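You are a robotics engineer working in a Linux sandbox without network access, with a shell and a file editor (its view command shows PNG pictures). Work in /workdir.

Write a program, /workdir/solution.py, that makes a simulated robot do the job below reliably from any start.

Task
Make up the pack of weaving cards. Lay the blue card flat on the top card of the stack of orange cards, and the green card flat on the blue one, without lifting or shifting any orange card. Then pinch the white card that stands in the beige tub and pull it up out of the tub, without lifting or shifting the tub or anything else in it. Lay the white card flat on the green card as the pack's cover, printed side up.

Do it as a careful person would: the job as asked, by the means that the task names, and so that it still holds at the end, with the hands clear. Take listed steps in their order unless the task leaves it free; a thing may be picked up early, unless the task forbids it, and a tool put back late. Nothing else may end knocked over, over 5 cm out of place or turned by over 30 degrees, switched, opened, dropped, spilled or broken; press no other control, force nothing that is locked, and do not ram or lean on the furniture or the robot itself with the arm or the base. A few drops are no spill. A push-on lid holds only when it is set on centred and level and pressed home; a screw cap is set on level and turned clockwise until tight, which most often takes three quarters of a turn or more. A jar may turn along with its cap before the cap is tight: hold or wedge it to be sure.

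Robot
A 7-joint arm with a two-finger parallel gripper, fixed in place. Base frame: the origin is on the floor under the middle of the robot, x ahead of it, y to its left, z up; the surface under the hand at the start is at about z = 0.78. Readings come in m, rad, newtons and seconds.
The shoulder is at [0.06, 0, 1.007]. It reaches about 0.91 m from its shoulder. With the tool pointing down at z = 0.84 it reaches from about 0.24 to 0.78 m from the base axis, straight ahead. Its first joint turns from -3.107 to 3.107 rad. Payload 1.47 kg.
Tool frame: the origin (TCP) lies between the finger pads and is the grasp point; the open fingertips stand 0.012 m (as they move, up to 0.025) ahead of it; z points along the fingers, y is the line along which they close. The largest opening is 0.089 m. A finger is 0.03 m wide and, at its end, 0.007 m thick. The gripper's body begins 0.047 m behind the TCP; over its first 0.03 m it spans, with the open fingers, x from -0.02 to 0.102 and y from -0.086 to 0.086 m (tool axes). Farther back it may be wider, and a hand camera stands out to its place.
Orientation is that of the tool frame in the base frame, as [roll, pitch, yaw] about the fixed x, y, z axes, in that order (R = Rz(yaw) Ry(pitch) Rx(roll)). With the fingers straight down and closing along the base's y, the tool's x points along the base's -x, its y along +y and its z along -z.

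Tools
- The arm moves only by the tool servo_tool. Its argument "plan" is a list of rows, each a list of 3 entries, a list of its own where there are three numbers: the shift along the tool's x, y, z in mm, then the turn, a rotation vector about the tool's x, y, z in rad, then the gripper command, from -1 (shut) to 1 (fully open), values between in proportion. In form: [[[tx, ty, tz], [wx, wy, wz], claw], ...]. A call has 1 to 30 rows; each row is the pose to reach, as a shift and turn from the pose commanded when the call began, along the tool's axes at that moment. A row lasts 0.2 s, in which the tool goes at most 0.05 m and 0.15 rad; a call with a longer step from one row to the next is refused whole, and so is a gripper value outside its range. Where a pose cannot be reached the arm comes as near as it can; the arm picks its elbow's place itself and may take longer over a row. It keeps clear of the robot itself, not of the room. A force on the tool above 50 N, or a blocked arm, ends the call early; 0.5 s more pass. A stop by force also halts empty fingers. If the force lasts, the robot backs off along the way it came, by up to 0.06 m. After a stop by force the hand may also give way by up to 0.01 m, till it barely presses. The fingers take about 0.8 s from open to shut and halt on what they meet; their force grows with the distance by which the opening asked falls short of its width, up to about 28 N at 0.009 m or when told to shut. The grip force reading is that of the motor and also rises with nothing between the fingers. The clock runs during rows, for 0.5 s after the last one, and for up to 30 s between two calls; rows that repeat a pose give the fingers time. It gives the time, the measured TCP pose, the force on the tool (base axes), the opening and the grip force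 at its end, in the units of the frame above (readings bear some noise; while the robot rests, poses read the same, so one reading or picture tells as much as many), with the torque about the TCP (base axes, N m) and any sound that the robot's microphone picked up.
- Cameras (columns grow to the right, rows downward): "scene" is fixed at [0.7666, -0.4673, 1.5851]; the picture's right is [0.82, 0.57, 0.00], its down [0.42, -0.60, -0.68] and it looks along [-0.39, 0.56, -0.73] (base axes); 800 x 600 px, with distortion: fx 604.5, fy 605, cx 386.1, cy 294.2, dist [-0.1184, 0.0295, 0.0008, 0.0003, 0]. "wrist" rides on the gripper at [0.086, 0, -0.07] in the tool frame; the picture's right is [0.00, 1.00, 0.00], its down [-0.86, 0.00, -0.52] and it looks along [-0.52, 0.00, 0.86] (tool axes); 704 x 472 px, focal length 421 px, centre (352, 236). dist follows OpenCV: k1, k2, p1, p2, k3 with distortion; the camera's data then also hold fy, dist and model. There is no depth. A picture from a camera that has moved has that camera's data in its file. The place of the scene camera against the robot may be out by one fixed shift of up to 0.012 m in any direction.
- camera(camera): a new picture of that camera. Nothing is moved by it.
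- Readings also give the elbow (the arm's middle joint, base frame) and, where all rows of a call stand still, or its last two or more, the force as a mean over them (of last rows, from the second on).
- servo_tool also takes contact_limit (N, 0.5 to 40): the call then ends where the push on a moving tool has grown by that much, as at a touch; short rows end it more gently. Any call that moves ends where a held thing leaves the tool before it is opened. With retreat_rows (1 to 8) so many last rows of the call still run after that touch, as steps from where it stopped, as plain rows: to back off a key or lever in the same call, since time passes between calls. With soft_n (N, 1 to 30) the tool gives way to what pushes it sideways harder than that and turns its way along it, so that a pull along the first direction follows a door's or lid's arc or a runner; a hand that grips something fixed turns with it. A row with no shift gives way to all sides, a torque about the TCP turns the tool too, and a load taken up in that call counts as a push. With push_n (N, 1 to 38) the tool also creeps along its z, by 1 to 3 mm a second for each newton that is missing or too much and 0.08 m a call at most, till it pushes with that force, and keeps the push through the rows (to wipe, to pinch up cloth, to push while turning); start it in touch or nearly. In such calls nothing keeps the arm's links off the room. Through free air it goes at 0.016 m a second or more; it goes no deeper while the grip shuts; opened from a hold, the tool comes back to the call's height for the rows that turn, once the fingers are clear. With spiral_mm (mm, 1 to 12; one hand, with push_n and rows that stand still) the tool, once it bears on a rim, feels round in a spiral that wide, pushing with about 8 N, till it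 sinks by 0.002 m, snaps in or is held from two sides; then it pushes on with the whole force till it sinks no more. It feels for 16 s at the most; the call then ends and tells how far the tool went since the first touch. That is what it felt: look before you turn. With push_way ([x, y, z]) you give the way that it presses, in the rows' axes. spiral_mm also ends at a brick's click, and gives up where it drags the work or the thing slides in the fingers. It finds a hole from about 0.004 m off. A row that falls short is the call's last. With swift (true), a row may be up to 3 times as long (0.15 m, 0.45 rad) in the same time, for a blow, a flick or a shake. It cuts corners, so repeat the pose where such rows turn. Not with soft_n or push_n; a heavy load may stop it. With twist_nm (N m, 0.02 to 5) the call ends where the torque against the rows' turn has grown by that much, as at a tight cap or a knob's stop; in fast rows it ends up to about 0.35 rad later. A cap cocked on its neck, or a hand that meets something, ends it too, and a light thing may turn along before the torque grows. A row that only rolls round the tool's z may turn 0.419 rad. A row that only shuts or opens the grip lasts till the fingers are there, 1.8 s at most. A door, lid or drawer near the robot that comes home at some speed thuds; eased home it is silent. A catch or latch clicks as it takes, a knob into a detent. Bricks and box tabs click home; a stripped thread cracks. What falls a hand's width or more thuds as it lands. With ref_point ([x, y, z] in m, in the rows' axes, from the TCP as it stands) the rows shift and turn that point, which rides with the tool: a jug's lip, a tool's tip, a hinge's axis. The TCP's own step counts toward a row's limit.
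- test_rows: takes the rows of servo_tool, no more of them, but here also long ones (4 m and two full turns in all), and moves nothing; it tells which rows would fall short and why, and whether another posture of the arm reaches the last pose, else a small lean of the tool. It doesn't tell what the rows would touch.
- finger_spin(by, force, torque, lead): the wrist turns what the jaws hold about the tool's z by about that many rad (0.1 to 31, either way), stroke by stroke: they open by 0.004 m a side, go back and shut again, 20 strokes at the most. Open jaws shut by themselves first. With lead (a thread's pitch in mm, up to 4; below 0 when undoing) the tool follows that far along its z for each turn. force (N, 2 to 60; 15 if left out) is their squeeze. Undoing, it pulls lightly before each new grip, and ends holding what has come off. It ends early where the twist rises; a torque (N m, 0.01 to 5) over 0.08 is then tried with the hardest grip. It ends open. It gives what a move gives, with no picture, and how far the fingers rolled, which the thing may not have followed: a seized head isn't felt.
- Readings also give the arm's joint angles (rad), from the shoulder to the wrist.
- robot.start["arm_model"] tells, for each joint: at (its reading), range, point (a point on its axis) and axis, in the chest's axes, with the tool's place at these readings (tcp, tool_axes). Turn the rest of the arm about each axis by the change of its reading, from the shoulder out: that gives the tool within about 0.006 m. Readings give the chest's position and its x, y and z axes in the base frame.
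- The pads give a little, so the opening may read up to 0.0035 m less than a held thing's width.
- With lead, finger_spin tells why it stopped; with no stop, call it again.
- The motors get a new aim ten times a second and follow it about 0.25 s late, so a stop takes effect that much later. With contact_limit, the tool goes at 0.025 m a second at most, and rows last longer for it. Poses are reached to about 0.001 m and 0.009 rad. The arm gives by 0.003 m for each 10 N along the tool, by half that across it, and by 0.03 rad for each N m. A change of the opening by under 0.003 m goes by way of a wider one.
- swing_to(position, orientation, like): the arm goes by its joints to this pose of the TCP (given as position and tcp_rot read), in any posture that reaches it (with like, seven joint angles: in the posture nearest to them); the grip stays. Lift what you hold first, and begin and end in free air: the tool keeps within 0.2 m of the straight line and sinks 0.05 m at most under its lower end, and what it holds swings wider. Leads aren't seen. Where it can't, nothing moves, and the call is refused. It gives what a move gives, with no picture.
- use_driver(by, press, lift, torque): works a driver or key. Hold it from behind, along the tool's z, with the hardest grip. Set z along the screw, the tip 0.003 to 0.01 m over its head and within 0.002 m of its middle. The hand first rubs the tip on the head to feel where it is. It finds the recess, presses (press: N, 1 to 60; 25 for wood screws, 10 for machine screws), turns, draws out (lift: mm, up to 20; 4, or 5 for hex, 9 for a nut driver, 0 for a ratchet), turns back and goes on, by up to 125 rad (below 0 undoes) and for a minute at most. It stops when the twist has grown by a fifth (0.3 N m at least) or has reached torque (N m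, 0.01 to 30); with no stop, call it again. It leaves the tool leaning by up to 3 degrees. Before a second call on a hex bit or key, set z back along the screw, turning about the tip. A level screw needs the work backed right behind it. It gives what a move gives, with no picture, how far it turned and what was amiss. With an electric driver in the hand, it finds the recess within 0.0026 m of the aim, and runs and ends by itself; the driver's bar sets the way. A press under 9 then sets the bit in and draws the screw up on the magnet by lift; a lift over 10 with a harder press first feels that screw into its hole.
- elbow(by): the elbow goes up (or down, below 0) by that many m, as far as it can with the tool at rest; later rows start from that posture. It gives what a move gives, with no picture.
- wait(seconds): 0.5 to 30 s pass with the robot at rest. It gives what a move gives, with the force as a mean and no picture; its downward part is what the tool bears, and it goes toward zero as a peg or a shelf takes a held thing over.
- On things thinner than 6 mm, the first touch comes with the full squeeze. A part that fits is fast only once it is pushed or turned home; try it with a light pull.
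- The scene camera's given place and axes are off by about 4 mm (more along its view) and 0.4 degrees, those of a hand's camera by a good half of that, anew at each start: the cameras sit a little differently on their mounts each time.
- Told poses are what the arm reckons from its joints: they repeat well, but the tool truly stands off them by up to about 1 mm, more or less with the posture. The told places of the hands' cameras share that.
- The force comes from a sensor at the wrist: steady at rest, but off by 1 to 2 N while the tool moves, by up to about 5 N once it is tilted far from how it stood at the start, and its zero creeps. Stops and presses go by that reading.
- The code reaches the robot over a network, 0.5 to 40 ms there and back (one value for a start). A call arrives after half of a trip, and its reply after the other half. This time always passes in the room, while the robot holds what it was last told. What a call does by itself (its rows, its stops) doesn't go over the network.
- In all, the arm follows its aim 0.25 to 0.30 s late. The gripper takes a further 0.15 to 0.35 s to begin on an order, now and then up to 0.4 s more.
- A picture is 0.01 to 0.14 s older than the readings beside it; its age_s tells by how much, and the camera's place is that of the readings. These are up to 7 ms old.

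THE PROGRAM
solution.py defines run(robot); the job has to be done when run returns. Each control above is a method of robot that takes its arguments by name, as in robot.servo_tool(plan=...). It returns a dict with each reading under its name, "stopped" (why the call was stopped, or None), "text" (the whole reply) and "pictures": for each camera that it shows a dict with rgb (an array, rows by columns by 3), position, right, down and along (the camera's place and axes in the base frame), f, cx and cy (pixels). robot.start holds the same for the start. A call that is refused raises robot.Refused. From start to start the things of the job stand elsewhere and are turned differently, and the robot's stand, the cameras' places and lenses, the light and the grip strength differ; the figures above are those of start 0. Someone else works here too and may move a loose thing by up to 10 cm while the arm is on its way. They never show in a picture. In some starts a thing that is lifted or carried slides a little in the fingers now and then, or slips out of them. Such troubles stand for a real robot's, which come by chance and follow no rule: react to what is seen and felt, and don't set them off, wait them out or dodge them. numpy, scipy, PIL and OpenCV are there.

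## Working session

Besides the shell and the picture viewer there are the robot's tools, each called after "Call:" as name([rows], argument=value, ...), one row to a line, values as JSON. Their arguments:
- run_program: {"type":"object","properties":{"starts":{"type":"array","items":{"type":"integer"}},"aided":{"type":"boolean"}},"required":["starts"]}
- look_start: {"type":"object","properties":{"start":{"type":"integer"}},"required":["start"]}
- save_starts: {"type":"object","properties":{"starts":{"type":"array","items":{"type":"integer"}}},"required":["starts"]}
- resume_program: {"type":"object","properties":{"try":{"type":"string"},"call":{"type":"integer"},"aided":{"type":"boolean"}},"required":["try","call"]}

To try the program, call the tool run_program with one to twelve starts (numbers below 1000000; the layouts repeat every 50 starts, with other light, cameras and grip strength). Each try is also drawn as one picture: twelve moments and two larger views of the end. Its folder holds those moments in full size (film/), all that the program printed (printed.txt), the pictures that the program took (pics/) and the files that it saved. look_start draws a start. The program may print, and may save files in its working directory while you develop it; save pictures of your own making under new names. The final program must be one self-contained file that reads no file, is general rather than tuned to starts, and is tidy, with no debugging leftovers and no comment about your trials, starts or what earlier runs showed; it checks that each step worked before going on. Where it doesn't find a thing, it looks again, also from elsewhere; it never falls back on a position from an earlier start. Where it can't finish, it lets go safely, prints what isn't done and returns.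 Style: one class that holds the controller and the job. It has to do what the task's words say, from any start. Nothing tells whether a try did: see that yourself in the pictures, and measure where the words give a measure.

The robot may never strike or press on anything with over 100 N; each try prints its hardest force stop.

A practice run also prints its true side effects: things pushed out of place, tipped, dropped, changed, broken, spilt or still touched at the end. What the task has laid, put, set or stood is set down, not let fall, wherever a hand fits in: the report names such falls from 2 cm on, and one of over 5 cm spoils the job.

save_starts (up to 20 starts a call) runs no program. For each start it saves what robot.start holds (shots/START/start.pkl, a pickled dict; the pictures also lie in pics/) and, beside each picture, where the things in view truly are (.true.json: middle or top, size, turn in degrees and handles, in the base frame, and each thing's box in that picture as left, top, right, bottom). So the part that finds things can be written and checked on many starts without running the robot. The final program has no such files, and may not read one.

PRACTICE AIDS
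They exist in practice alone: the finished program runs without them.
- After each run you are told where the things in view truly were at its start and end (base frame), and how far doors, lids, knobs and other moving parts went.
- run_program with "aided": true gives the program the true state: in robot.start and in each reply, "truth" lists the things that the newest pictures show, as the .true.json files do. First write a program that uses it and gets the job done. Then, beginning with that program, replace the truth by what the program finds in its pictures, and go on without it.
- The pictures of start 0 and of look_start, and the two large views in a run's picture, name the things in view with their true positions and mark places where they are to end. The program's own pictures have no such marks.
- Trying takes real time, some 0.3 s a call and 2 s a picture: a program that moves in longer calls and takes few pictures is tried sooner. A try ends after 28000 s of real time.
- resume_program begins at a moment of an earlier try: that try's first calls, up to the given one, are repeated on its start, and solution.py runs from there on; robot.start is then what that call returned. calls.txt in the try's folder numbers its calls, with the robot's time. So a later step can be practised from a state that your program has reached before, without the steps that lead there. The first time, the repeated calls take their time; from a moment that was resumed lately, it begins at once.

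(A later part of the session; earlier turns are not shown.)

```bash
cd /workdir && ls && ls dev && cat dev/vis.py
```

```text
dev
pics
runs
shots
solution.py
start0
__pycache__
a.png
build.sh
dat.py
data
exp1.py
h.py
job.py
kin.py
m0.png
m1.png
m2.png
mont.py
stats.py
sum.py
t_d.py
t_f2.py
t_fing.py
t_h.py
t_m.py
t_sz.py
t_v.py
t_w.py
table.py
trace.py
vis.py
w0.png
import cv2
import numpy as np
from scipy import ndimage, sparse
from scipy.optimize import least_squares
from scipy.sparse.csgraph import dijkstra
from scipy.spatial.transform import Rotation

# The things of the job (m).
CARD = (0.0584, 0.0612)
CARD_THICKNESS = 0.0008
COVER = (0.127, 0.0764)
COVER_RULE = 0.0188          # the red rule, from the cover's middle line
TUB_RADIUS = 0.0627
TUB_HEIGHT = 0.095
TUB_REACH = 0.075            # its radius with the white card's corners

# The gripper (m).
FULL_OPENING = 0.0887
FINGER_HALF_WIDTH = 0.016
SHOULDER_AHEAD = 0.06
WRIST_BEHIND = 0.27

# Heights over the table (m) and places to look from.
TABLE_HEIGHT = 0.78          # roughly; the first touch tells it
CARRY_HEIGHT = 0.045
LOOK_HEIGHT = 0.12
SAFE_HEIGHT = 0.19
SWING_HEIGHT = 0.25
SURVEY_HEIGHT = 0.45
VIEWPOINTS = ((0.40, -0.22), (0.46, 0.10), (0.40, 0.44), (0.64, 0.26),
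              (0.58, 0.50), (0.60, -0.08), (0.36, 0.24), (0.52, -0.36))

# Sliding, pinching and retrying.
STANCE = 0.02                # the opening while the fingertips press on a card
PRESS_FORCE = 9.0
TURNING_RUN = 0.08           # a card turns well only while it slides: m for each rad
CARD_INSET = 0.0075          # how far inside the edge an overhanging card's middle stays
COVER_INSET = 0.033
EDGE_GAP = 0.0015
CARD_LEAN = np.radians(38)
COVER_LEAN = np.radians(45)
SQUEEZE = 0.006
ATTEMPTS = 6


# ---------------------------------------------------------------- geometry

def pose(position=(0, 0, 0), heading=0.0, pitch=0.0, roll=0.0):
    """A 4 x 4 pose; a positive pitch dips its x axis."""
    result = np.eye(4)
    result[:3, :3] = Rotation.from_euler("ZYX", [heading, pitch, roll]).as_matrix()
    result[:3, 3] = position
    return result


def apply(frame, points):
    return np.asarray(points, float) @ frame[:3, :3].T + frame[:3, 3]


def shifted(frame, by):
    return pose(by) @ frame


def heading_of(frame):
    return np.arctan2(-frame[0, 1], frame[1, 1])


def tilt_of(frame):
    return np.arccos(np.clip(frame[2, 2], -1, 1))


def wrap(angle, period=2 * np.pi):
    return (angle + period / 2) % period - period / 2


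def unit(heading):
    return np.array([np.cos(heading), np.sin(heading), 0.0])


def size_of(name):
    return COVER if name == "white" else CARD


def tip_ahead(opening):
    """How far the linkage holds the fingertips ahead of the TCP."""
    return np.sqrt(0.055 ** 2 - (opening / 2 - 0.009) ** 2) - 0.030


def segment(start, end, outward, count):
    """Samples of a straight edge: rows of point, direction and outward side."""
    start, end = np.array(start, float), np.array(end, float)
    along = (end - start) / np.linalg.norm(end - start)
    return np.array([[point, along, outward] for point in np.linspace(start, end, count)])


def rectangle(size, corner, count=14):
    a, b = size[0] / 2, size[1] / 2
    return np.concatenate(
        [segment((s * a, corner - b, 0), (s * a, b - corner, 0), (s, 0, 0), count) for s in (1, -1)]
        + [segment((corner - a, s * b, 0), (a - corner, s * b, 0), (0, s, 0), count) for s in (1, -1)])


def circle(radius, count=60):
    return np.array([[radius * unit(a), unit(a + np.pi / 2), unit(a)]
                     for a in np.linspace(0, 2 * np.pi, count, endpoint=False)])


def finger_outline(opening):
    """The fingertips' silhouette as the wrist camera sees it, in the tool frame."""
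    half, tip, x = opening / 2, tip_ahead(opening), FINGER_HALF_WIDTH
    return np.concatenate([edge for s in (1, -1) for edge in (
        segment((x, s * (half + 0.003), tip - 0.00275), (x, s * (half + 0.006), tip - 0.00275), (0, 0, 1), 8),
        segment((x, s * (half + 0.00715), tip - 0.004), (x, s * (half + 0.00715), tip - 0.014), (0, s, 0), 8),
        segment((0.011, s * half, tip - 0.002), (-0.008, s * half, tip - 0.002), (0, 0, 1), 8))])


# ------------------------------------------------------------------ vision

def camera_pose(picture):
    result = np.eye(4)
    result[:3] = np.transpose([picture[key] for key in ("right", "down", "along", "position")])
    return result


def project(picture, points):
    """Pixels of points; those behind the camera or far aside come out off the picture."""
    ray = np.asarray(points, float) - picture["position"]
    depth = np.maximum(ray @ picture["along"], 1e-3)
    x = np.clip(ray @ picture["right"] / depth, -2, 2)
    y = np.clip(ray @ picture["down"] / depth, -2, 2)
    if "dist" in picture:
        k1, k2, p1, p2, k3 = picture["dist"]
        r2 = x * x + y * y
        near = np.minimum(r2, 1.0)
        gain = 1 + near * (k1 + near * (k2 + near * k3))
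        x, y = (x * gain + 2 * p1 * x * y + p2 * (r2 + 2 * x * x),
                y * gain + 2 * p2 * x * y + p1 * (r2 + 2 * y * y))
    return np.stack([picture["cx"] + picture["f"] * x,
                     picture["cy"] + picture.get("fy", picture["f"]) * y], -1)


def onto_plane(picture, pixels, height):
    matrix = np.array([[picture["f"], 0, picture["cx"]],
                       [0, picture.get("fy", picture["f"]), picture["cy"]], [0, 0, 1]])
    flat = cv2.undistortPoints(np.float64(pixels).reshape(-1, 1, 2), matrix, picture.get("dist"))[:, 0]
    rays = flat @ np.array([picture["right"], picture["down"]]) + picture["along"]
    return picture["position"] + rays * ((height - picture["position"][2]) / np.minimum(rays[:, 2:], -1e-3))


def sample(image, pixels):
    """The image's values at pixels of any array shape; 0 off the picture."""
    grid = np.float32(pixels).reshape(-1, pixels.shape[-2], 2)
    values = cv2.remap(image, grid, None, cv2.INTER_LINEAR)
    return values.reshape(pixels.shape[:-1] + image.shape[2:])


def prepared(picture, tool=None, opening=0.0):
    """Adds float colours, their tints and a mask of what the fingers leave free."""
    colour = np.float32(picture["rgb"])
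    smooth = cv2.GaussianBlur(colour, (0, 0), 1.2) + 4
    free = np.zeros(colour.shape[:2], np.float32)
    free[2:-2, 2:-2] = 1
    if tool is not None:
        half, tip = opening / 2, tip_ahead(opening)
        for s in (1, -1):
            corners = [(x, s * (half + y), tip + z) for x in (-0.018, 0.018)
                       for y, z in ((-0.001, 0.001), (0.009, 0.001), (-0.001, -0.055), (0.027, -0.055))]
            cv2.fillConvexPoly(free, cv2.convexHull(np.int32(project(picture, apply(tool, corners)))), 0)
    return dict(picture, colour=colour, free=free, light=smooth[..., 1],
                red=np.log(smooth[..., 0] / smooth[..., 1]), blue=np.log(smooth[..., 2] / smooth[..., 1]))


def colour_mask(picture, name):
    red, blue = picture["red"], picture["blue"]
    if name == "blue":
        mask = (blue - red > 0.06) & (red < -0.04)
    elif name == "green":
        mask = (red < -0.03) & (red + blue < -0.36)
    elif name == "orange":
        mask = (red - blue > 0.78) & (blue < -0.48) & (red < 0.7)
    else:
        seen = (picture["free"] > 0) & (picture["light"] > 50)
        mask = red < max(np.median(red[seen]) - 0.07, 0.06)
        mask &= (red > -0.12) & (blue > -0.42) & (blue < 0.1)
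    return np.uint8(mask & (picture["light"] > 40) & (picture["free"] > 0))


def edge_search(picture, frame, outline, reach, tint=None):
    """Looks across each sample of an outline for the step in colour.

    With a tint, only steps count that the colour of that name reaches from
    inside. Returns the pixels found, the edge's normals there, the steps'
    heights and which samples are in view.
    """
    points, along, outward = outline[:, 0], outline[:, 1], outline[:, 2]
    pixels = project(picture, apply(frame, points))
    tangent = project(picture, apply(frame, points + 1e-4 * along)) - pixels
    tangent /= np.linalg.norm(tangent, axis=1, keepdims=True) + 1e-9
    normal = tangent[:, ::-1] * [1, -1]
    normal *= np.sign(np.sum(normal * (project(picture, apply(frame, points + 1e-4 * outward)) - pixels), 1))[:, None]
    offsets = np.arange(-reach - 3, reach + 3.1, 0.5)
    across = pixels[:, None] + offsets[:, None] * normal[:, None]
    profile = np.mean([sample(picture["colour"], across + k * tangent[:, None]) for k in range(-3, 4)], 0)
    blur = 2.0 + reach / 6
    step = 2.5 * blur * np.linalg.norm(ndimage.gaussian_filter1d(profile, blur, axis=1, order=1), axis=2)
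    free = ndimage.minimum_filter1d(sample(picture["free"], across), 9, axis=1) > 0.5
    crest = step * free * (step == ndimage.maximum_filter1d(step, 3, axis=1))
    weight = 1 - 0.4 * (offsets / reach) ** 2
    if tint is not None:
        inside = sample(colour_mask(picture, tint), across - 3 * normal[:, None]) > 0
        crest *= np.cumsum(~inside, 1) < 3
        weight = weight * np.exp(-(np.cumsum(np.maximum(crest - 8, 0), 1) - np.maximum(crest - 8, 0)) / 20)
    peak = 6 + np.argmax((crest * weight)[:, 6:-6], 1)
    rows = np.arange(len(peak))
    low, top, high = (step[rows, peak + k] for k in (-1, 0, 1))
    fine = np.clip((high - low) / np.maximum(2 * (2 * top - low - high), 1e-6), -1, 1)
    found = pixels + (offsets[peak] + 0.5 * fine)[:, None] * normal
    return found, normal, crest[rows, peak], free[:, len(offsets) // 2]


FLAT = (0.05, 0.05, 0, 0, 0, 1)
LEVEL = (0.05, 0.05, 0.02, 0, 0, 1)
ANY = (0.03, 0.03, 0.03, 0.5, 0.5, 0.5)
PINCHED = (0.005, 0.001, 0.003, 0.02, 0.08, 0.02)


def fit_outline(pictures, frame, outline, freedom, reaches, tint=None):
    """Moves a frame until its outline lies on the edges in the pictures.

    freedom holds how far it may plausibly shift along, and turn about, its
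    own axes. Returns the frame and the share of the visible outline that
    then lies on an edge.
    """
    freedom = np.array(freedom, float)

    def moved(change):
        step = pose(change[:3] * freedom[:3])
        step[:3, :3] = Rotation.from_rotvec(change[3:] * freedom[3:]).as_matrix()
        return frame @ step

    def misfit(change):
        points = apply(moved(change), outline[:, 0])
        return np.concatenate([np.sum((project(picture, points) - found) * normal, 1)[seen & (step > 5)]
                               for picture, (found, normal, step, seen) in zip(pictures, edges)])

    def soft(change):
        error = misfit(change) / scale
        return np.r_[np.sign(error) * np.sqrt(np.log1p(error ** 2)), change]

    change = np.zeros(6)
    for reach in reaches:
        edges = [edge_search(picture, moved(change), outline, reach, tint) for picture in pictures]
        scale = reach / 4
        change = least_squares(soft, change, diff_step=None, max_nfev=25).x
    visible = sum(seen.sum() for *_, seen in edges)
    return moved(change), np.sum(np.abs(misfit(change)) < 1.0) / max(visible, 0.5 * len(outline))


def best_of(sightings, least):
    """The frame of the best (frame, quality) pair, if it is good enough."""
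    frame, quality = max(sightings, key=lambda sighting: sighting[1], default=(None, 0))
    return frame if quality >= least else None


def patch(frame, size, count=9):
    """A grid of points on a rectangle."""
    a, b = np.meshgrid(*(np.linspace(-side / 2, side / 2, count) for side in size), indexing="ij")
    return apply(frame, np.stack([a, b, 0 * a], -1))


def share(picture, mask, points):
    """The share of the points in view that lie on the mask, and the share in view."""
    pixels = project(picture, points)
    seen = sample(picture["free"], pixels) > 0.5
    return (sample(mask, pixels)[seen] > 0).sum() / max(seen.sum(), 1), seen.mean()


def fit_card(picture, name, guess, freedom):
    """The card near a guess, either way round, and how well it fits, from 0 to 1."""
    size, mask = size_of(name), colour_mask(picture, name)
    turns = (0,) if name == "white" else (0, np.pi / 2)
    reach = np.clip(0.006 * picture["f"] / np.linalg.norm(guess[:3, 3] - picture["position"]), 6, 20)
    fits = [fit_outline([picture], guess @ pose(heading=turn), rectangle(size, 0.007), freedom,
                        (reach, reach / 2, 3, 2), name if name in ("blue", "green") else None) for turn in turns]
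    frame, quality = max(fits, key=lambda fit: fit[1])
    inside, in_view = share(picture, mask, patch(frame, np.subtract(size, 0.012)))
    return frame, quality * inside * min(1.0, in_view / 0.75)


def find_cards(picture, name, height, freedom=FLAT):
    """Every patch of a card's colour and about its size, as (frame, quality)."""
    size = size_of(name)
    mask = cv2.morphologyEx(colour_mask(picture, name), cv2.MORPH_OPEN, np.ones((5, 5), np.uint8))
    found = []
    for contour in cv2.findContours(mask, cv2.RETR_EXTERNAL, cv2.CHAIN_APPROX_NONE)[0]:
        rim = np.float32(onto_plane(picture, contour, height)[:, :2])
        if 0.2 < cv2.contourArea(rim * 1000) / 1e6 / np.prod(size) < 1.6:
            middle, sides, angle = cv2.minAreaRect(rim * 1000)
            if max(sides) / 1000 < 1.4 * max(size):
                heading = np.radians(angle) + (np.pi / 2 if sides[0] < sides[1] else 0)
                guess = pose((middle[0] / 1000, middle[1] / 1000, height), heading)
                found.append(fit_card(picture, name, guess, freedom))
    return found


def find_edge(pictures, guess, reach, length, turn, cell):
    """The table's edge near a guess, whose x axis points onto the table.

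    Lines on the floor shift between viewpoints; only the edge stays put.
    """
    across = np.arange(-reach - 8 * cell, reach + 8.5 * cell, cell)
    along = np.arange(-length, length, 2 * cell)
    a, b = np.meshgrid(across, along, indexing="ij")
    best = (0.0, guess)
    for heading in np.arange(-turn, turn + 1e-9, cell / length):
        frame = guess @ pose(heading=heading)
        points = apply(frame, np.stack([a, b, 0 * a], -1))
        scores = []
        for picture in pictures:
            pixels = project(picture, points)
            seen = cv2.erode(sample(picture["free"], pixels), np.ones((9, 25))) > 0.5
            step = ndimage.gaussian_filter1d(cv2.blur(sample(picture["colour"], pixels), (25, 1)), 1.2, 0, 1)
            step = np.linalg.norm(step, axis=2)
            scores.append(np.log((np.sum(np.log1p(step) * seen, 1) + 15) / (seen.sum(1) + 30)))
        score = np.exp(np.mean(scores, 0))
        peak = 8 + np.argmax(score[8:-8])
        if score[peak] > best[0]:
            low, top, high = score[peak - 1:peak + 2]
            fine = np.clip((high - low) / max(2 * (2 * top - low - high), 1e-6), -1, 1)
            best = (top, frame @ pose((across[peak] + fine * cell, 0, 0)), top / np.median(score))
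    return best[1], best[2]


def find_tubs(picture, height):
    """Pale rings of the tub's size at the height of its rim, as (frame, quality)."""
    cell = 0.002
    middle = onto_plane(picture, [picture["cx"], picture["cy"]], height)[0]
    points = patch(pose(middle), (400 * cell, 400 * cell), 401)
    pixels = project(picture, points)
    light = cv2.GaussianBlur(sample(picture["light"], pixels), (0, 0), 0.8)
    slope = np.array(np.gradient(light))
    slope /= np.linalg.norm(slope, axis=0) + 2
    offset = np.mgrid[-35:36, -35:36] * cell
    radius = np.linalg.norm(offset, axis=0) + 1e-9
    ring, disc = np.exp(-((radius - TUB_RADIUS) / cell) ** 2), np.float32(radius < TUB_RADIUS)
    score = sum(cv2.filter2D(slope[i] * slope[j], -1, ring * offset[i] * offset[j] / radius ** 2 / ring.sum())
                for i in (0, 1) for j in (0, 1))
    mask = colour_mask(picture, "white")
    score *= cv2.filter2D(np.float32(sample(mask, pixels)), -1, disc / disc.sum())
    peaks = np.argwhere((score == ndimage.maximum_filter(score, 21)) & (score > max(0.1, 0.6 * score.max())))
    return [fit_outline([picture], pose(points[i, j]), circle(TUB_RADIUS), FLAT, (5, 3, 2)) for i, j in peaks]


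def find_standing_cover(picture, tub):
    """The white card leaning on the rim of the tub; its x axis runs down to its foot."""
    outline = rectangle(COVER, 0.003)
    chord = np.sqrt((TUB_RADIUS - 0.0045) ** 2 - (COVER[1] / 2) ** 2)
    guesses = []
    for heading in np.radians(np.arange(0, 360, 5)):
        for pitch in np.radians([48, 54, 60, 66]):
            rest = pose(tub[:3, 3] - chord * unit(heading), heading, pitch)
            frame = rest @ pose(((TUB_HEIGHT - 0.01) / np.sin(pitch) - COVER[0] / 2, 0, 0))
            *_, step, seen = edge_search(picture, frame, outline, 4)
            guesses.append((np.mean(np.log1p(step) * seen), frame))
    guesses.sort(key=lambda guess: -guess[0])
    return max((fit_outline([picture], frame, outline, ANY, (8, 5, 3, 2)) for _, frame in guesses[:6]),
               key=lambda fit: fit[1])


def shows_print(picture, cover):
    """Whether the white card's red rule is on the side in view."""
    along, across = np.meshgrid(np.linspace(-0.05, 0.02, 30), np.arange(-0.033, 0.033, 0.00025), indexing="ij")
    profile = sample(picture["colour"], project(picture, apply(cover, np.stack([along, across, 0 * along], -1))))
    redness = np.log(profile[..., 0].mean(0) + 4) - np.log(profile[..., 1].mean(0) + 4)
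    redness -= ndimage.median_filter(redness, 25)
    return redness[np.abs(np.abs(across[0]) - COVER_RULE) < 0.003].max() > 0.03


def bare_wood(picture, points):
    """Which points of the table's plane have the colour that most of the picture has."""
    pixels = project(picture, points)
    seen = sample(picture["free"], pixels) > 0.5
    tints = np.stack([sample(cv2.GaussianBlur(layer, (0, 0), 2.5), pixels)
                      for layer in (picture["red"], picture["blue"], np.log(picture["light"]))], -1)
    return seen & np.all(np.abs(tints - np.median(tints[seen], 0)) < (0.085, 0.11, 0.6), -1)


# ---------------------------------------------------------------- planning

CELL = 0.01
GRID = np.stack(np.meshgrid(np.arange(0.1, 0.95, CELL), np.arange(-0.7, 0.8, CELL), indexing="ij"), -1)


def distance_from(point):
    return np.linalg.norm(GRID - point[:2], axis=-1)


def crowding(distance, wanted):
    """A cost that grows steeply where a distance is less than wanted."""
    return (np.maximum(wanted - distance, 0) / 0.01) ** 2


def cheapest_route(start, cost, end_cost):
    """The points of the grid's cheapest way from start to wherever it is cheapest to end."""
    index = np.arange(cost.size).reshape(cost.shape)
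    tails, heads, weights = [], [], []
    for i, j in ((1, 0), (0, 1), (1, 1), (1, -1), (2, 1), (2, -1), (1, 2), (1, -2)):
        tail, head = index[2:-2, 2:-2].ravel(), np.roll(index, (-i, -j), (0, 1))[2:-2, 2:-2].ravel()
        tails.append(tail)
        heads.append(head)
        weights.append(np.hypot(i, j) * CELL * (cost.flat[tail] + cost.flat[head]) / 2)
    graph = sparse.csr_matrix((np.concatenate(weights), (np.concatenate(tails), np.concatenate(heads))),
                              (cost.size, cost.size))
    total, before = dijkstra(graph, False, np.argmin(distance_from(start)), return_predecessors=True)
    cells = [np.argmin(total + end_cost.ravel())]
    while before[cells[-1]] >= 0:
        cells.append(before[cells[-1]])
    return GRID.reshape(-1, 2)[cells[::-1]]


def resampled(points, step, limit=np.inf):
    """Evenly spaced points along a polyline, from its start and for limit at most."""
    reached = np.r_[0, np.cumsum(np.linalg.norm(np.diff(points, axis=0), axis=1))]
    length = min(reached[-1], limit)
    stations = np.linspace(0, length, max(int(np.ceil(length / step - 1e-6)), 1) + 1)
    return np.stack([np.interp(stations, reached, column) for column in np.transpose(points)], -1)
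```

```bash
cd /workdir && cat dev/job.py; cat dev/trace.py; cat dev/build.sh
```

```text
# ----------------------------------------------------------- the hand's poses

DOWN = pose(roll=np.pi)


def hand(position, heading=0.0, lean=0.0):
    """The tool pointing down and leaning to a heading, with the camera on that side."""
    return pose(position, heading, -lean) @ DOWN


def hand_heading(tool):
    return heading_of(tool @ DOWN)


def bearing(position):
    """The direction of a place from the shoulder."""
    return np.arctan2(position[1], position[0] - SHOULDER_AHEAD)


def twist_of(tool):
    """How far the wrist is turned from having the camera on its far side."""
    return wrap(hand_heading(tool) - bearing(tool[:3, 3]))


def pinch_pose(card, along, lean, opening, deeper=0.0):
    """The tool whose fingertips cross a card's plane at its sides, along from its middle."""
    return card @ hand((along, 0, 0), 0, lean) @ pose((-deeper, 0, -tip_ahead(opening)))


def lowest_fingertip(tool, opening, short=0.0):
    return apply(tool, [(x, y, tip_ahead(opening) - short) for y in (-opening / 2, opening / 2)
                        for x in (-FINGER_HALF_WIDTH, FINGER_HALF_WIDTH)])[:, 2].min()


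def squared(card, heading, period):
    """The same card with its frame turned to lie nearest a heading, and its size in that frame."""
    frame, size = card
    turns = int(round((wrap(heading - heading_of(frame)) - wrap(heading - heading_of(frame), period)) / (np.pi / 2)))
    return frame @ pose(heading=turns * np.pi / 2), size[::-1] if turns % 2 else size


class Setback(Exception):
    """A step has not worked; the card is to be found again."""


class Stuck(Exception):
    """The job cannot go on."""


class PackMaker:
    """Controls the arm and makes up the pack."""

    def __init__(self, robot):
        self.robot = robot
        self.read(robot.start)
        self.asked = FULL_OPENING
        self.camera_told = np.linalg.inv(self.tool) @ camera_pose(robot.start["pictures"]["wrist"])
        self.camera_true = None
        self.table = TABLE_HEIGHT
        self.touched = False
        self.edge = self.tub = self.pack = self.clearance = None
        self.loose = {}
        self.held = None

    # ------------------------------------------------------------ controller

    def read(self, reply):
        self.tool = pose(reply["position"], *reply["tcp_rot"][::-1])
        self.opening = reply["grip_width"]
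        self.force = np.array(reply["contact_force"])
        self.joints = reply["joint angles"]
        return reply

    def send(self, poses, **options):
        """Runs through tool poses, a row each; returns why it stopped early, if it did."""
        claw = float(np.clip(2 * self.asked / FULL_OPENING - 1, -1, 1))
        origin = self.tool
        for first in range(0, len(poses), 30):
            steps = [np.linalg.inv(origin) @ goal for goal in poses[first:first + 30]]
            plan = [[(1000 * step[:3, 3]).tolist(), Rotation.from_matrix(step[:3, :3]).as_rotvec().tolist(), claw]
                    for step in steps]
            reply = self.read(self.robot.servo_tool(plan=plan, **options))
            if reply["stopped"]:
                return reply["stopped"]
            origin = origin @ steps[-1]
        return None

    def between(self, start, end, step):
        """Poses from start to end that don't take the wrist through its stop."""
        first, last = hand_heading(start), hand_heading(end)
        turn = wrap(last - first)
        if abs(turn) > 0.5:
            twist = wrap(twist_of(start) + self.joints[6]) - self.joints[6]
            turn = twist_of(end) - twist + bearing(end[:3, 3]) - bearing(start[:3, 3])
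        lean = [Rotation.from_matrix((pose(heading=-h) @ tool)[:3, :3]) for h, tool in ((first, start), (last, end))]
        change = (lean[0].inv() * lean[1]).as_rotvec()
        shift = end[:3, 3] - start[:3, 3]
        count = max(np.linalg.norm(shift) / step, (abs(turn) + np.linalg.norm(change)) / 0.13, 1)
        poses = []
        for part in np.linspace(0, 1, int(np.ceil(count)) + 1)[1:]:
            goal = pose(start[:3, 3] + part * shift, first + part * turn)
            goal[:3, :3] = goal[:3, :3] @ (lean[0] * Rotation.from_rotvec(part * change)).as_matrix()
            poses.append(goal)
        return poses

    def move(self, *goals, step=0.04, opening=None):
        """Moves through free air, and makes sure that it has arrived."""
        if opening is not None:
            self.asked = opening
        poses = []
        for goal in goals:
            poses += self.between(poses[-1] if poses else self.tool, goal, step)
        stopped = self.send(poses)
        if stopped and "left the tool" in stopped:
            if self.held is not None:
                raise Setback("the card has left the fingers")
            stopped = self.send(self.between(self.tool, goals[-1], step))
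        miss = np.linalg.inv(goals[-1]) @ self.tool
        if stopped or np.linalg.norm(miss[:3, 3]) > 0.008 or Rotation.from_matrix(miss[:3, :3]).magnitude() > 0.08:
            raise Setback(f"the hand has not arrived ({stopped or 'out of reach'})")

    def feel(self, goal, limit=4.0):
        """Moves gently; returns whether something was touched on the way."""
        return self.send(self.between(self.tool, goal, 0.004), contact_limit=limit) is not None

    def grip(self, opening):
        self.asked = opening
        self.send([self.tool] * 3)

    def raised(self, tool, height):
        """The pose lifted, if need be, to a height over the table."""
        return shifted(tool, (0, 0, max(self.table + height - tool[2, 3], 0)))

    def travel(self, goal, opening=None):
        """Moves to a pose by a way that passes over everything on the table."""
        near = np.linalg.norm((goal - self.tool)[:2, 3]) < 0.04
        height = LOOK_HEIGHT if near else SAFE_HEIGHT
        if self.tool[2, 3] < self.table + 0.06:
            self.move(self.raised(self.tool, 0.07))
        try:
            self.move(self.raised(self.tool, height), self.raised(goal, height), opening=opening)
        except Setback:
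            self.swing(goal)
        self.move(goal)

    def swing(self, goal):
        """Goes high over a pose in the plain posture: elbow up, and the wrist free to turn both ways."""
        goal = self.raised(goal, SWING_HEIGHT)
        if self.tool[2, 3] < self.table + SWING_HEIGHT - 0.04:
            self.send(self.between(self.tool, self.raised(self.tool, SWING_HEIGHT), 0.04))
        plain = [float(bearing(goal[:3, 3])), 0, 0, 2, 0, 1, float(-twist_of(goal))]
        try:
            self.read(self.robot.swing_to(position=goal[:3, 3].tolist(), like=plain,
                                          orientation=Rotation.from_matrix(goal[:3, :3]).as_euler("xyz").tolist()))
        except self.robot.Refused as refusal:
            raise Setback(f"the hand cannot get there ({refusal})") from refusal

    def look(self):
        """A wrist picture, with the camera's place corrected by where it sees the fingers."""
        picture = self.robot.camera(camera="wrist")["pictures"]["wrist"]
        tool = camera_pose(picture) @ np.linalg.inv(self.camera_told)
        if self.camera_true is None:
            seeming, quality = fit_outline([prepared(picture)], tool, finger_outline(self.opening),
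                                           (0.005, 0.005, 0.005, 0.004, 0.004, 0.004), (24, 12, 5, 3, 2))
            if quality > 0.8:
                self.camera_true = np.linalg.inv(seeming) @ camera_pose(picture)
        camera = tool @ (self.camera_told if self.camera_true is None else self.camera_true)
        picture = dict(picture, **dict(zip(("right", "down", "along", "position"), camera[:3].T)))
        return prepared(picture, tool, self.opening)

    def viewpoint(self, place, height, heading=0.0):
        """The pose that aims the camera at a place on the table, as steeply as the arm has room for."""
        upright = np.arctan2(-self.camera_told[0, 2], self.camera_told[2, 2])
        for lean in np.linspace(upright, 0, 11):
            tool = hand((0, 0, 0), heading, lean)
            camera = tool @ self.camera_told
            tool[:3, 3] = np.r_[place[:2], self.table] + camera[:3, 2] * height / camera[2, 2] - camera[:3, 3]
            wrist = apply(tool, (0, 0, -WRIST_BEHIND))
            if np.hypot(wrist[0] - SHOULDER_AHEAD, wrist[1]) > 0.3:
                break
        return tool

    def look_down(self, place, height, heading=0.0):
        self.travel(self.viewpoint(place, height, heading), FULL_OPENING)
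        return self.look()

    # --------------------------------------------------------- finding things

    def survey(self):
        """Finds the table's edge, the cards, the stack, the tub and the bare parts of the table."""
        pictures, seen = [], {name: [] for name in ("blue", "green", "orange", "tub")}
        for count, spot in enumerate(VIEWPOINTS, 1):
            pictures.append(self.look_down(spot, SURVEY_HEIGHT))
            for name in ("blue", "green"):
                seen[name] += find_cards(pictures[-1], name, self.table + CARD_THICKNESS)
            seen["orange"] += find_cards(pictures[-1], "orange", self.table + 0.01)
            seen["tub"] += find_tubs(pictures[-1], self.table + TUB_HEIGHT)
            found = {name: best_of(sightings, 0.6) for name, sightings in seen.items()}
            if count >= 4 and all(frame is not None for frame in found.values()):
                break
        else:
            raise Stuck("not found: " + ", ".join(name for name, frame in found.items() if frame is None))
        self.tub, self.pack = found.pop("tub"), found.pop("orange")
        self.loose = found
        self.edge, contrast = find_edge(pictures, pose((0.28, 0.1, self.table)), 0.15, 0.6, 0.05, 0.0015)
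        if contrast < 1.5:
            raise Stuck("the table's edge was not found")
        points = np.dstack([GRID, np.full(GRID.shape[:2], self.table)])
        bare = np.any([bare_wood(picture, points) for picture in pictures], 0)
        bare |= (self.inset(points) < 0.015) | (distance_from(self.tub[:3, 3]) < 0.11)
        for card in self.loose.values():
            bare |= distance_from(card[:3, 3]) < 0.05
        self.clearance = CELL * ndimage.distance_transform_edt(bare)

    def inset(self, points):
        """How far points lie inside the table's edge."""
        return (points - self.edge[:3, 3]) @ self.edge[:3, 0]

    def measure_edge(self, pictures, place):
        """Refines the table's edge beside a place."""
        guess = shifted(self.edge, self.edge[:3, 1] * ((place - self.edge[:3, 3]) @ self.edge[:3, 1]))
        guess[2, 3] = self.table
        edge, contrast = find_edge(pictures, guess, 0.005, 0.13, 0.007, 0.0004)
        if contrast > 1.5:
            self.edge = edge

    def measure_pack(self, name):
        """Looks closely at the pack; returns the card of this colour on it, if there is one."""
        heading = heading_of(self.pack)
        height = 0.24 if name == "white" else 0.18
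        picture = self.look_down(self.pack[:3, 3] - 0.02 * unit(heading), height, heading)
        if name == "white":
            card, quality = fit_outline([picture], self.pack, rectangle(COVER, 0.003), LEVEL, (20, 10, 5, 3, 2))
            trace("white on pack q %.2f" % quality, shows_print(picture, card))
            return (card if quality > 0.6 else None), picture
        sightings = [(card, quality) for card, quality in find_cards(picture, name, self.pack[2, 3], LEVEL)
                     if np.linalg.norm((card - self.pack)[:3, 3]) < 0.03]
        return best_of(sightings, 0.65), picture

    def inspect(self, name, near):
        """Looks closely at a loose card, with the hand placed for pressing on it."""
        for _ in range(3):
            place = np.r_[near[:2, 3], self.table + (0.2 if name == "white" else LOOK_HEIGHT)]
            goal = hand(place, self.pressing_heading(place[None], 0.0))
            if np.linalg.norm((goal - self.tool)[:3, 3]) > 0.02:
                beside_tub = np.linalg.norm((near - self.tub)[:2, 3]) < 0.11
                self.travel(self.raised(goal, SAFE_HEIGHT) if beside_tub else goal, STANCE)
            picture = self.look()
            sightings = find_cards(picture, name, self.table + CARD_THICKNESS)
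            card, near = best_of(sightings, 0.7), best_of(sightings, 0.12)
            if card is not None:
                self.loose[name] = card
                return picture
            if near is None:
                break
        return None

    def locate(self, name):
        """Finds a loose card where it was last seen, or else anywhere on the table."""
        picture = self.inspect(name, self.loose[name])
        if picture is not None:
            return picture
        last = self.loose[name][:2, 3]
        for spot in [np.clip(last, (0.38, -0.4), (0.68, 0.55))] + list(VIEWPOINTS):
            hint = best_of(find_cards(self.look_down(spot, SURVEY_HEIGHT), name, self.table), 0.4)
            picture = None if hint is None else self.inspect(name, hint)
            if picture is not None:
                return picture
        raise Stuck(f"the {name} card is nowhere to be seen")

    def locate_tub(self):
        """Finds the tub where it was last seen, or else anywhere; returns a picture from over it."""
        for spot in [None, self.tub[:2, 3], *VIEWPOINTS]:
            hint = self.tub if spot is None else best_of(
                find_tubs(self.look_down(spot, SURVEY_HEIGHT), self.table + TUB_HEIGHT), 0.55)
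            for _ in range(2 if hint is not None else 0):
                picture = self.look_down(hint[:3, 3], 0.32)
                tub = best_of(find_tubs(picture, self.table + TUB_HEIGHT), 0.6)
                if tub is None:
                    break
                centred, self.tub, hint = np.linalg.norm((tub - hint)[:2, 3]) < 0.025, tub, tub
                if centred:
                    return picture
        raise Stuck("the tub is nowhere to be seen")

    # ------------------------------------------- sliding a card to the edge

    def pressing_heading(self, places, turn):
        """The heading for a stroke that keeps the hand off the tub, the robot and its wrist stop."""
        places = places[:, :2]

        def cost(heading):
            headings = heading + np.linspace(0, turn, len(places))
            ahead = np.stack([np.cos(headings), np.sin(headings)], -1)
            to_tub = self.tub[:2, 3] - places
            x, y = np.sum(to_tub * ahead, 1), to_tub[:, 1] * ahead[:, 0] - to_tub[:, 0] * ahead[:, 1]
            gap = np.hypot(x - np.clip(x, -0.04, 0.105), np.maximum(np.abs(y) - 0.06, 0)).min() - TUB_REACH
            twist = np.abs(wrap(headings - bearing(places.T))).max()
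            camera = np.linalg.norm(places + 0.1 * ahead - (SHOULDER_AHEAD, 0), axis=1).min()
            return (crowding(gap, 0.035) + crowding(camera, 0.19) + 100 * (twist > 2.7)
                    + 0.3 * twist ** 2 + 0.3 * abs(wrap(heading - hand_heading(self.tool))))

        return min(hand_heading(self.tool) + np.radians(np.arange(0, 360, 10)), key=cost)

    def route_to_edge(self, name):
        """A free way for a card to a stretch of the edge where the leaning hand has room."""
        card = self.loose[name][:3, 3]
        radius = np.linalg.norm(size_of(name)) / 2
        inset = self.inset(np.dstack([GRID, np.full(GRID.shape[:2], self.table)]))
        others = sum(crowding(distance_from(other[:3, 3]), radius + 0.06)
                     for key, other in self.loose.items() if key != name)
        reach = np.linalg.norm(GRID, axis=-1)
        cost = (1 + others + 3 * crowding(distance_from(self.tub[:3, 3]), 0.15) + 3 * crowding(reach, 0.29)
                + crowding(self.clearance, radius + 0.015) + crowding(inset, 0.04) + 3 * crowding(-reach, -0.74))
        behind = self.tub[:3, 3] + 0.075 * self.edge[:3, 0]
        berth = (others + 3 * crowding(distance_from(behind), 0.2) + crowding(self.clearance, 0.1)
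                 + 3 * crowding(np.abs(GRID[..., 1]), 0.32) + 3 * crowding(-np.abs(GRID[..., 1]), -0.6))
        end_cost = 0.05 * berth + 0.3 * distance_from(self.pack[:3, 3]) + 1e6 * (np.abs(inset - 0.04) > 0.0051)
        return cheapest_route(card, cost, end_cost)

    def press(self, place, heading):
        """Sets the fingertips on a card, and takes the table's height from that touch."""
        level = self.table + CARD_THICKNESS + tip_ahead(STANCE)
        hover = hand((*place, level + (0.004 if self.touched else 0.015)), heading)
        self.move(self.raised(hover, LOOK_HEIGHT), shifted(hover, (0, 0, 0.015)), opening=STANCE)
        if self.feel(hover) and self.touched:
            raise Setback("something stands in the fingers' way")
        for _ in range(3):
            if self.send([self.tool] * 8, push_n=PRESS_FORCE):
                break
            if self.force[2] > PRESS_FORCE / 2:
                if not self.touched:
                    self.table = self.tool[2, 3] - tip_ahead(self.opening) - CARD_THICKNESS
                    self.touched = True
                return
        raise Setback("the fingers have found no hold on the card")

    def stroke(self, places, turn, grasp):
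        """Slides and turns a card under the fingertips, which press on it grasp off its middle."""
        heading = self.pressing_heading(places + grasp, turn)
        self.press(places[0] + grasp, heading)
        start = self.tool
        poses = []
        for place, angle in zip(places[1:], np.linspace(0, turn, len(places))[1:]):
            poses.append(pose((*place, 0), angle) @ pose((*-places[0], 0)) @ start)
        self.send(poses, push_n=PRESS_FORCE)
        self.send(self.between(self.tool, shifted(self.tool, (0, 0, 0.008)), 0.002))
        self.move(self.raised(self.tool, LOOK_HEIGHT))

    def slide_to_edge(self, name):
        """Slides a card until it lies square to the table's edge and overhangs it."""
        period = np.pi if name == "white" else np.pi / 2
        wanted = COVER_INSET if name == "white" else CARD_INSET
        for _ in range(24):
            picture = self.locate(name)
            middle = self.loose[name][:3, 3]
            if self.inset(middle) < 0.06 and abs(middle[1]) > 0.27:
                self.measure_edge([picture], middle)
            inset, inward = self.inset(middle), self.edge[:2, 0]
            skew = wrap(heading_of(self.edge) - heading_of(self.loose[name]), period)
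            route = self.route_to_edge(name)
            in_berth = inset < 0.06 and abs((route[-1] - middle[:2]) @ self.edge[:2, 1]) < 0.025
            trace(name, "at", middle, "inset %.1f skew %.1f" % (inset * 1000, np.degrees(skew)), "berth", route[-1], "table %.4f" % self.table)
            if in_berth and abs(skew) < np.radians(3) and abs(inset - wanted) < 0.0025:
                return
            route = np.array([middle[:2]] if in_berth else [middle[:2], *route[2:-1], route[-1]])
            end = route[-1] + inward * (wanted - self.inset(np.r_[route[-1], self.table]))
            length = np.linalg.norm(np.diff([*route, end], axis=0), axis=1).sum()
            spare = abs(skew) * TURNING_RUN - length
            if abs(skew) > np.radians(2) and spare > 0:
                route = np.array([*route, route[-1] + inward * (spare / 2 + 0.003)])
            places = resampled([*route, end], 0.004, 0.12)
            run = np.linalg.norm(np.diff(places, axis=0), axis=1).sum()
            turn = np.clip(skew / 0.85, -run / TURNING_RUN, run / TURNING_RUN)
            self.stroke(places, turn, 0.008 * inward * (self.inset(np.r_[places[-1], self.table]) < 0.03))
        raise Setback("the card does not come to the edge")

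    # ------------------------------------------------------- picking and laying

    def pinch(self, name, card, size):
        """Closes on a card's two sides, and makes sure that it is between the fingers."""
        self.grip(size[1] - SQUEEZE)
        trace("pinch %.4f of %.4f" % (self.opening, size[1]), self.force)
        if abs(self.opening - size[1]) > 0.0035:
            raise Setback(f"the fingers have missed the {name} card")
        self.held = (np.linalg.inv(self.tool) @ card, size)

    def check_hold(self, name):
        """Sees how the card sits in the fingers; returns the picture."""
        seat, size = self.held
        picture = self.look()
        guess, tint = self.tool @ seat, None if name == "white" else name
        card, quality = max((fit_outline([picture], guess, rectangle(size, 0.007), PINCHED, reaches, tint)
                             for reaches in ((6, 3, 2), (14, 6, 3, 2), (30, 14, 6, 3, 2))), key=lambda fit: fit[1])
        d = np.linalg.inv(guess) @ card
        trace("hold", d[:3, 3] * 1000, np.degrees(Rotation.from_matrix(d[:3, :3]).as_rotvec()), "q %.2f w %.4f" % (quality, self.opening))
        if self.opening < size[1] - 0.0045:
            raise Setback(f"the {name} card is not in the fingers")
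        if quality > 0.6:
            self.held = (np.linalg.inv(self.tool) @ card, size)
        return picture

    def holding_at(self, card):
        """The tool pose that puts the held card into this frame."""
        return card @ np.linalg.inv(self.held[0])

    def take_from_edge(self, name):
        period = np.pi if name == "white" else np.pi / 2
        card, size = squared((self.loose[name], size_of(name)), heading_of(self.edge), period)
        opening = min(size[1] + 0.016, FULL_OPENING)
        beside = apply(card, [(0, s * (opening / 2 + 0.008), 0) for s in (1, -1)])
        goal = pinch_pose(card, -self.inset(beside).max() - EDGE_GAP, CARD_LEAN, size[1], 0.004)
        if abs(self.joints[2]) > 1.2:
            self.swing(goal)
        self.travel(self.raised(goal, LOOK_HEIGHT), opening)
        self.move(shifted(goal, (0, 0, 0.05)))
        seen, quality = fit_card(self.look(), name, self.loose[name], FLAT)
        trace("before pinch", (seen - card)[:3, 3] * 1000, "q %.2f" % quality)
        if quality < 0.6 or np.linalg.norm((seen - card)[:2, 3]) > 0.004:
            raise Setback(f"the {name} card has moved")
        goal = shifted(goal, card[:3, 1] * ((seen - card)[:3, 3] @ card[:3, 1]))
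        self.move(shifted(goal, (0, 0, 0.018)))
        if self.feel(goal):
            raise Setback("the fingers have met the table")
        self.pinch(name, card, size)
        self.move(shifted(self.tool, (0, 0, 0.018)), step=0.005)
        inside = shifted(card, 0.04 * self.edge[:3, 0] + (0, 0, CARRY_HEIGHT))
        self.move(self.holding_at(inside), step=0.015)
        self.loose[name] = inside
        self.check_hold(name)

    def take_from_tub(self):
        picture = self.locate_tub()
        card, quality = find_standing_cover(picture, self.tub)
        trace("cover", card[:3, 3], np.degrees([heading_of(card), tilt_of(card)]), "q %.2f" % quality, shows_print(picture, card))
        if quality < 0.6:
            raise Setback("the white card is not to be seen in the tub")

        def grasp(frame):
            for depth in np.arange(0.024, 0.006, -0.001):
                goal = pinch_pose(frame, depth - COVER[0] / 2, COVER_LEAN, COVER[1])
                if lowest_fingertip(goal, COVER[1]) > self.table + TUB_HEIGHT + 0.0025:
                    return goal
            raise Setback("too little of the white card stands over the rim")

        if abs(self.joints[2]) > 1.2 or abs(twist_of(grasp(card))) > 2.5:
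            self.swing(grasp(card))
        self.travel(shifted(grasp(card), (0, 0, 0.045)), FULL_OPENING)
        seen, quality = fit_outline([self.look()], card, rectangle(COVER, 0.003),
                                    (0.005, 0.005, 0.005, 0.02, 0.02, 0.02), (16, 8, 4, 2))
        trace("cover close", (seen - card)[:3, 3] * 1000, "q %.2f" % quality)
        if quality < 0.5 or np.linalg.norm((seen - card)[:3, 3]) > 0.008:
            raise Setback("the white card has moved")
        self.move(shifted(grasp(seen), (0, 0, 0.025)))
        if self.feel(grasp(seen), 3.0):
            raise Setback("the fingers have met the tub")
        self.pinch("white", seen, COVER)
        self.move(shifted(self.tool, (0, 0, 0.02)), step=0.005)
        self.move(shifted(self.tool, (0, 0, 0.095)), step=0.015)
        self.check_hold("white")

    def carry(self, name):
        """Brings the held card up to the pack, level and low over the table."""
        heading = heading_of(self.pack)
        start = (self.tool @ self.held[0])[:3, 3]
        before = self.pack[:2, 3] - (0 if name == "white" else 0.07) * unit(heading)[:2]
        behind = self.tub[:3, 3] + 0.04 * unit(heading)
        cost = 1 + 0.1 * crowding(self.clearance, 0.05)
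        high = start[2] > self.table + TUB_HEIGHT
        route = cheapest_route(start, cost + (not high) * 3 * crowding(distance_from(behind), 0.2), 1e3 * distance_from(before))
        places = resampled([start[:2], *route[2:-2], before], 0.024)[1:]
        goals = [self.holding_at(pose((*place, self.table + CARRY_HEIGHT), heading)) for place in places]
        if high:
            blocked = np.flatnonzero(np.linalg.norm(places[:-1] - behind[:2], axis=1) < 0.2)
            goals = goals[blocked[-1] + 1 if len(blocked) else 0:]
            goals.insert(0, self.raised(goals[0], self.tool[2, 3] - self.table))
        self.move(*goals, step=0.03)
        self.check_hold(name)

    def laying_pose(self):
        """The tool that rests the held card's front on the pack, with the fingers clear of the pack."""
        straddles = self.held[1][1] > max(CARD) + 0.01
        floor = self.table + 0.004 if straddles else self.pack[2, 3] + 0.0005
        for dip in np.radians(np.arange(0, 16, 0.5)):
            card = self.pack @ pose((CARD[0] / 2, 0, CARD_THICKNESS + 0.0007), 0, dip) @ pose((-CARD[0] / 2, 0, 0))
            goal = self.holding_at(card)
            if lowest_fingertip(goal, self.opening, 0 if straddles else 0.002) > floor:
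                break
        trace("dip %.1f" % np.degrees(dip))
        return goal

    def set_down(self, name):
        self.move(shifted(self.laying_pose(), (0, 0, 0.012)), step=0.02)
        self.check_hold(name)
        goal = self.laying_pose()
        touched = self.feel(goal, 2.5)
        trace("down", touched, (self.tool - goal)[:3, 3] * 1000, self.force, self.joints)
        width, self.held = self.held[1][1], None
        self.grip(min(width + 0.014, FULL_OPENING))
        self.move(shifted(self.tool, (0, 0, 0.025)), step=0.008)

    def let_go(self):
        """Frees the hand after a setback."""
        self.held = None
        self.move(self.raised(self.tool, SAFE_HEIGHT))

    def lay(self, name):
        """Puts one card on the pack, finding it again as often as it gets away."""
        for _ in range(ATTEMPTS):
            try:
                if name in self.loose:
                    self.slide_to_edge(name)
                    self.take_from_edge(name)
                else:
                    self.take_from_tub()
                self.carry(name)
                self.set_down(name)
                card, picture = self.measure_pack(name)
                if card is None:
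                    raise Setback(f"the {name} card is not on the pack")
                trace("laid", (card - self.pack)[:3, 3] * 1000, np.degrees(wrap(heading_of(card) - heading_of(self.pack), np.pi / 2)))
                self.pack = shifted(self.pack, (0, 0, CARD_THICKNESS))
                self.loose.pop(name, None)
                return
            except Setback as setback:
                print(f"{name} card: {setback}")
                self.look()
                self.robot.camera(camera="scene")
                self.let_go()
        raise Stuck(f"the {name} card could not be laid")

    def run(self):
        self.swing(self.viewpoint(VIEWPOINTS[0], SURVEY_HEIGHT))
        self.survey()
        self.pack = squared((self.pack, CARD), bearing(self.pack[:3, 3]) / 2, np.pi / 2)[0]
        stack, _ = self.measure_pack("orange")
        if stack is None:
            raise Stuck("the orange stack was not found")
        self.pack = squared((stack, CARD), heading_of(self.pack), np.pi / 2)[0]
        trace("edge", self.edge[:3, 3], "tub", self.tub[:3, 3], "pack", self.pack[:3, 3], np.degrees(heading_of(self.pack)))
        for name in ("blue", "green", "white"):
            self.lay(name)
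        self.move(self.raised(self.tool, SAFE_HEIGHT))


def run(robot):
    try:
        PackMaker(robot).run()
    except (Stuck, Setback) as e:
        print("stuck", e)


np.set_printoptions(precision=3, suppress=True, linewidth=200)
_T = [0]
def trace(*a):
    with open("trace.txt", "a") as f: print("%.0f" % _T[0], *a, file=f)
_read = PackMaker.read
def _r(self, reply):
    _T[0] = reply["time_s"]
    if reply.get("stopped") or "out of reach" in reply.get("text", ""): trace("STOP", (reply.get("stopped") or "")[8:62], reply["position"], reply["contact_force"], reply["joint angles"], [l for l in reply["text"].split("\n") if "reach" in l])
    with open("joints.txt", "a") as f: builtins.print("%.1f" % _T[0], reply["position"], reply["joint angles"], reply["elbow"], reply["contact_force"], reply["grip_width"], reply["finger_force"], file=f)
    return _read(self, reply)
PackMaker.read = _r
import builtins
def print(*a, **k):
    builtins.print(*a, **k)
    if "file" not in k: trace("PRINT", *a)
import pickle
_look = PackMaker.look
_L = []
def _l(self):
    p = _look(self)
    _L.append(dict({k: v for k, v in p.items() if k in ("position", "right", "down", "along", "f", "cx", "cy")}, tool=self.tool, opening=self.opening, held=self.held, t=_T[0], table=self.table, pack=self.pack, edge=self.edge, tub=self.tub, loose=dict(self.loose)))
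    pickle.dump(_L, open("looks.pkl", "wb"))
    trace("   look", len(_L) - 1) if 0 else None
    return p
PackMaker.look = _l
cd /workdir/dev && cat vis.py job.py trace.py > ../solution.py && python3 -c "import ast;ast.parse(open('../solution.py').read())"
```

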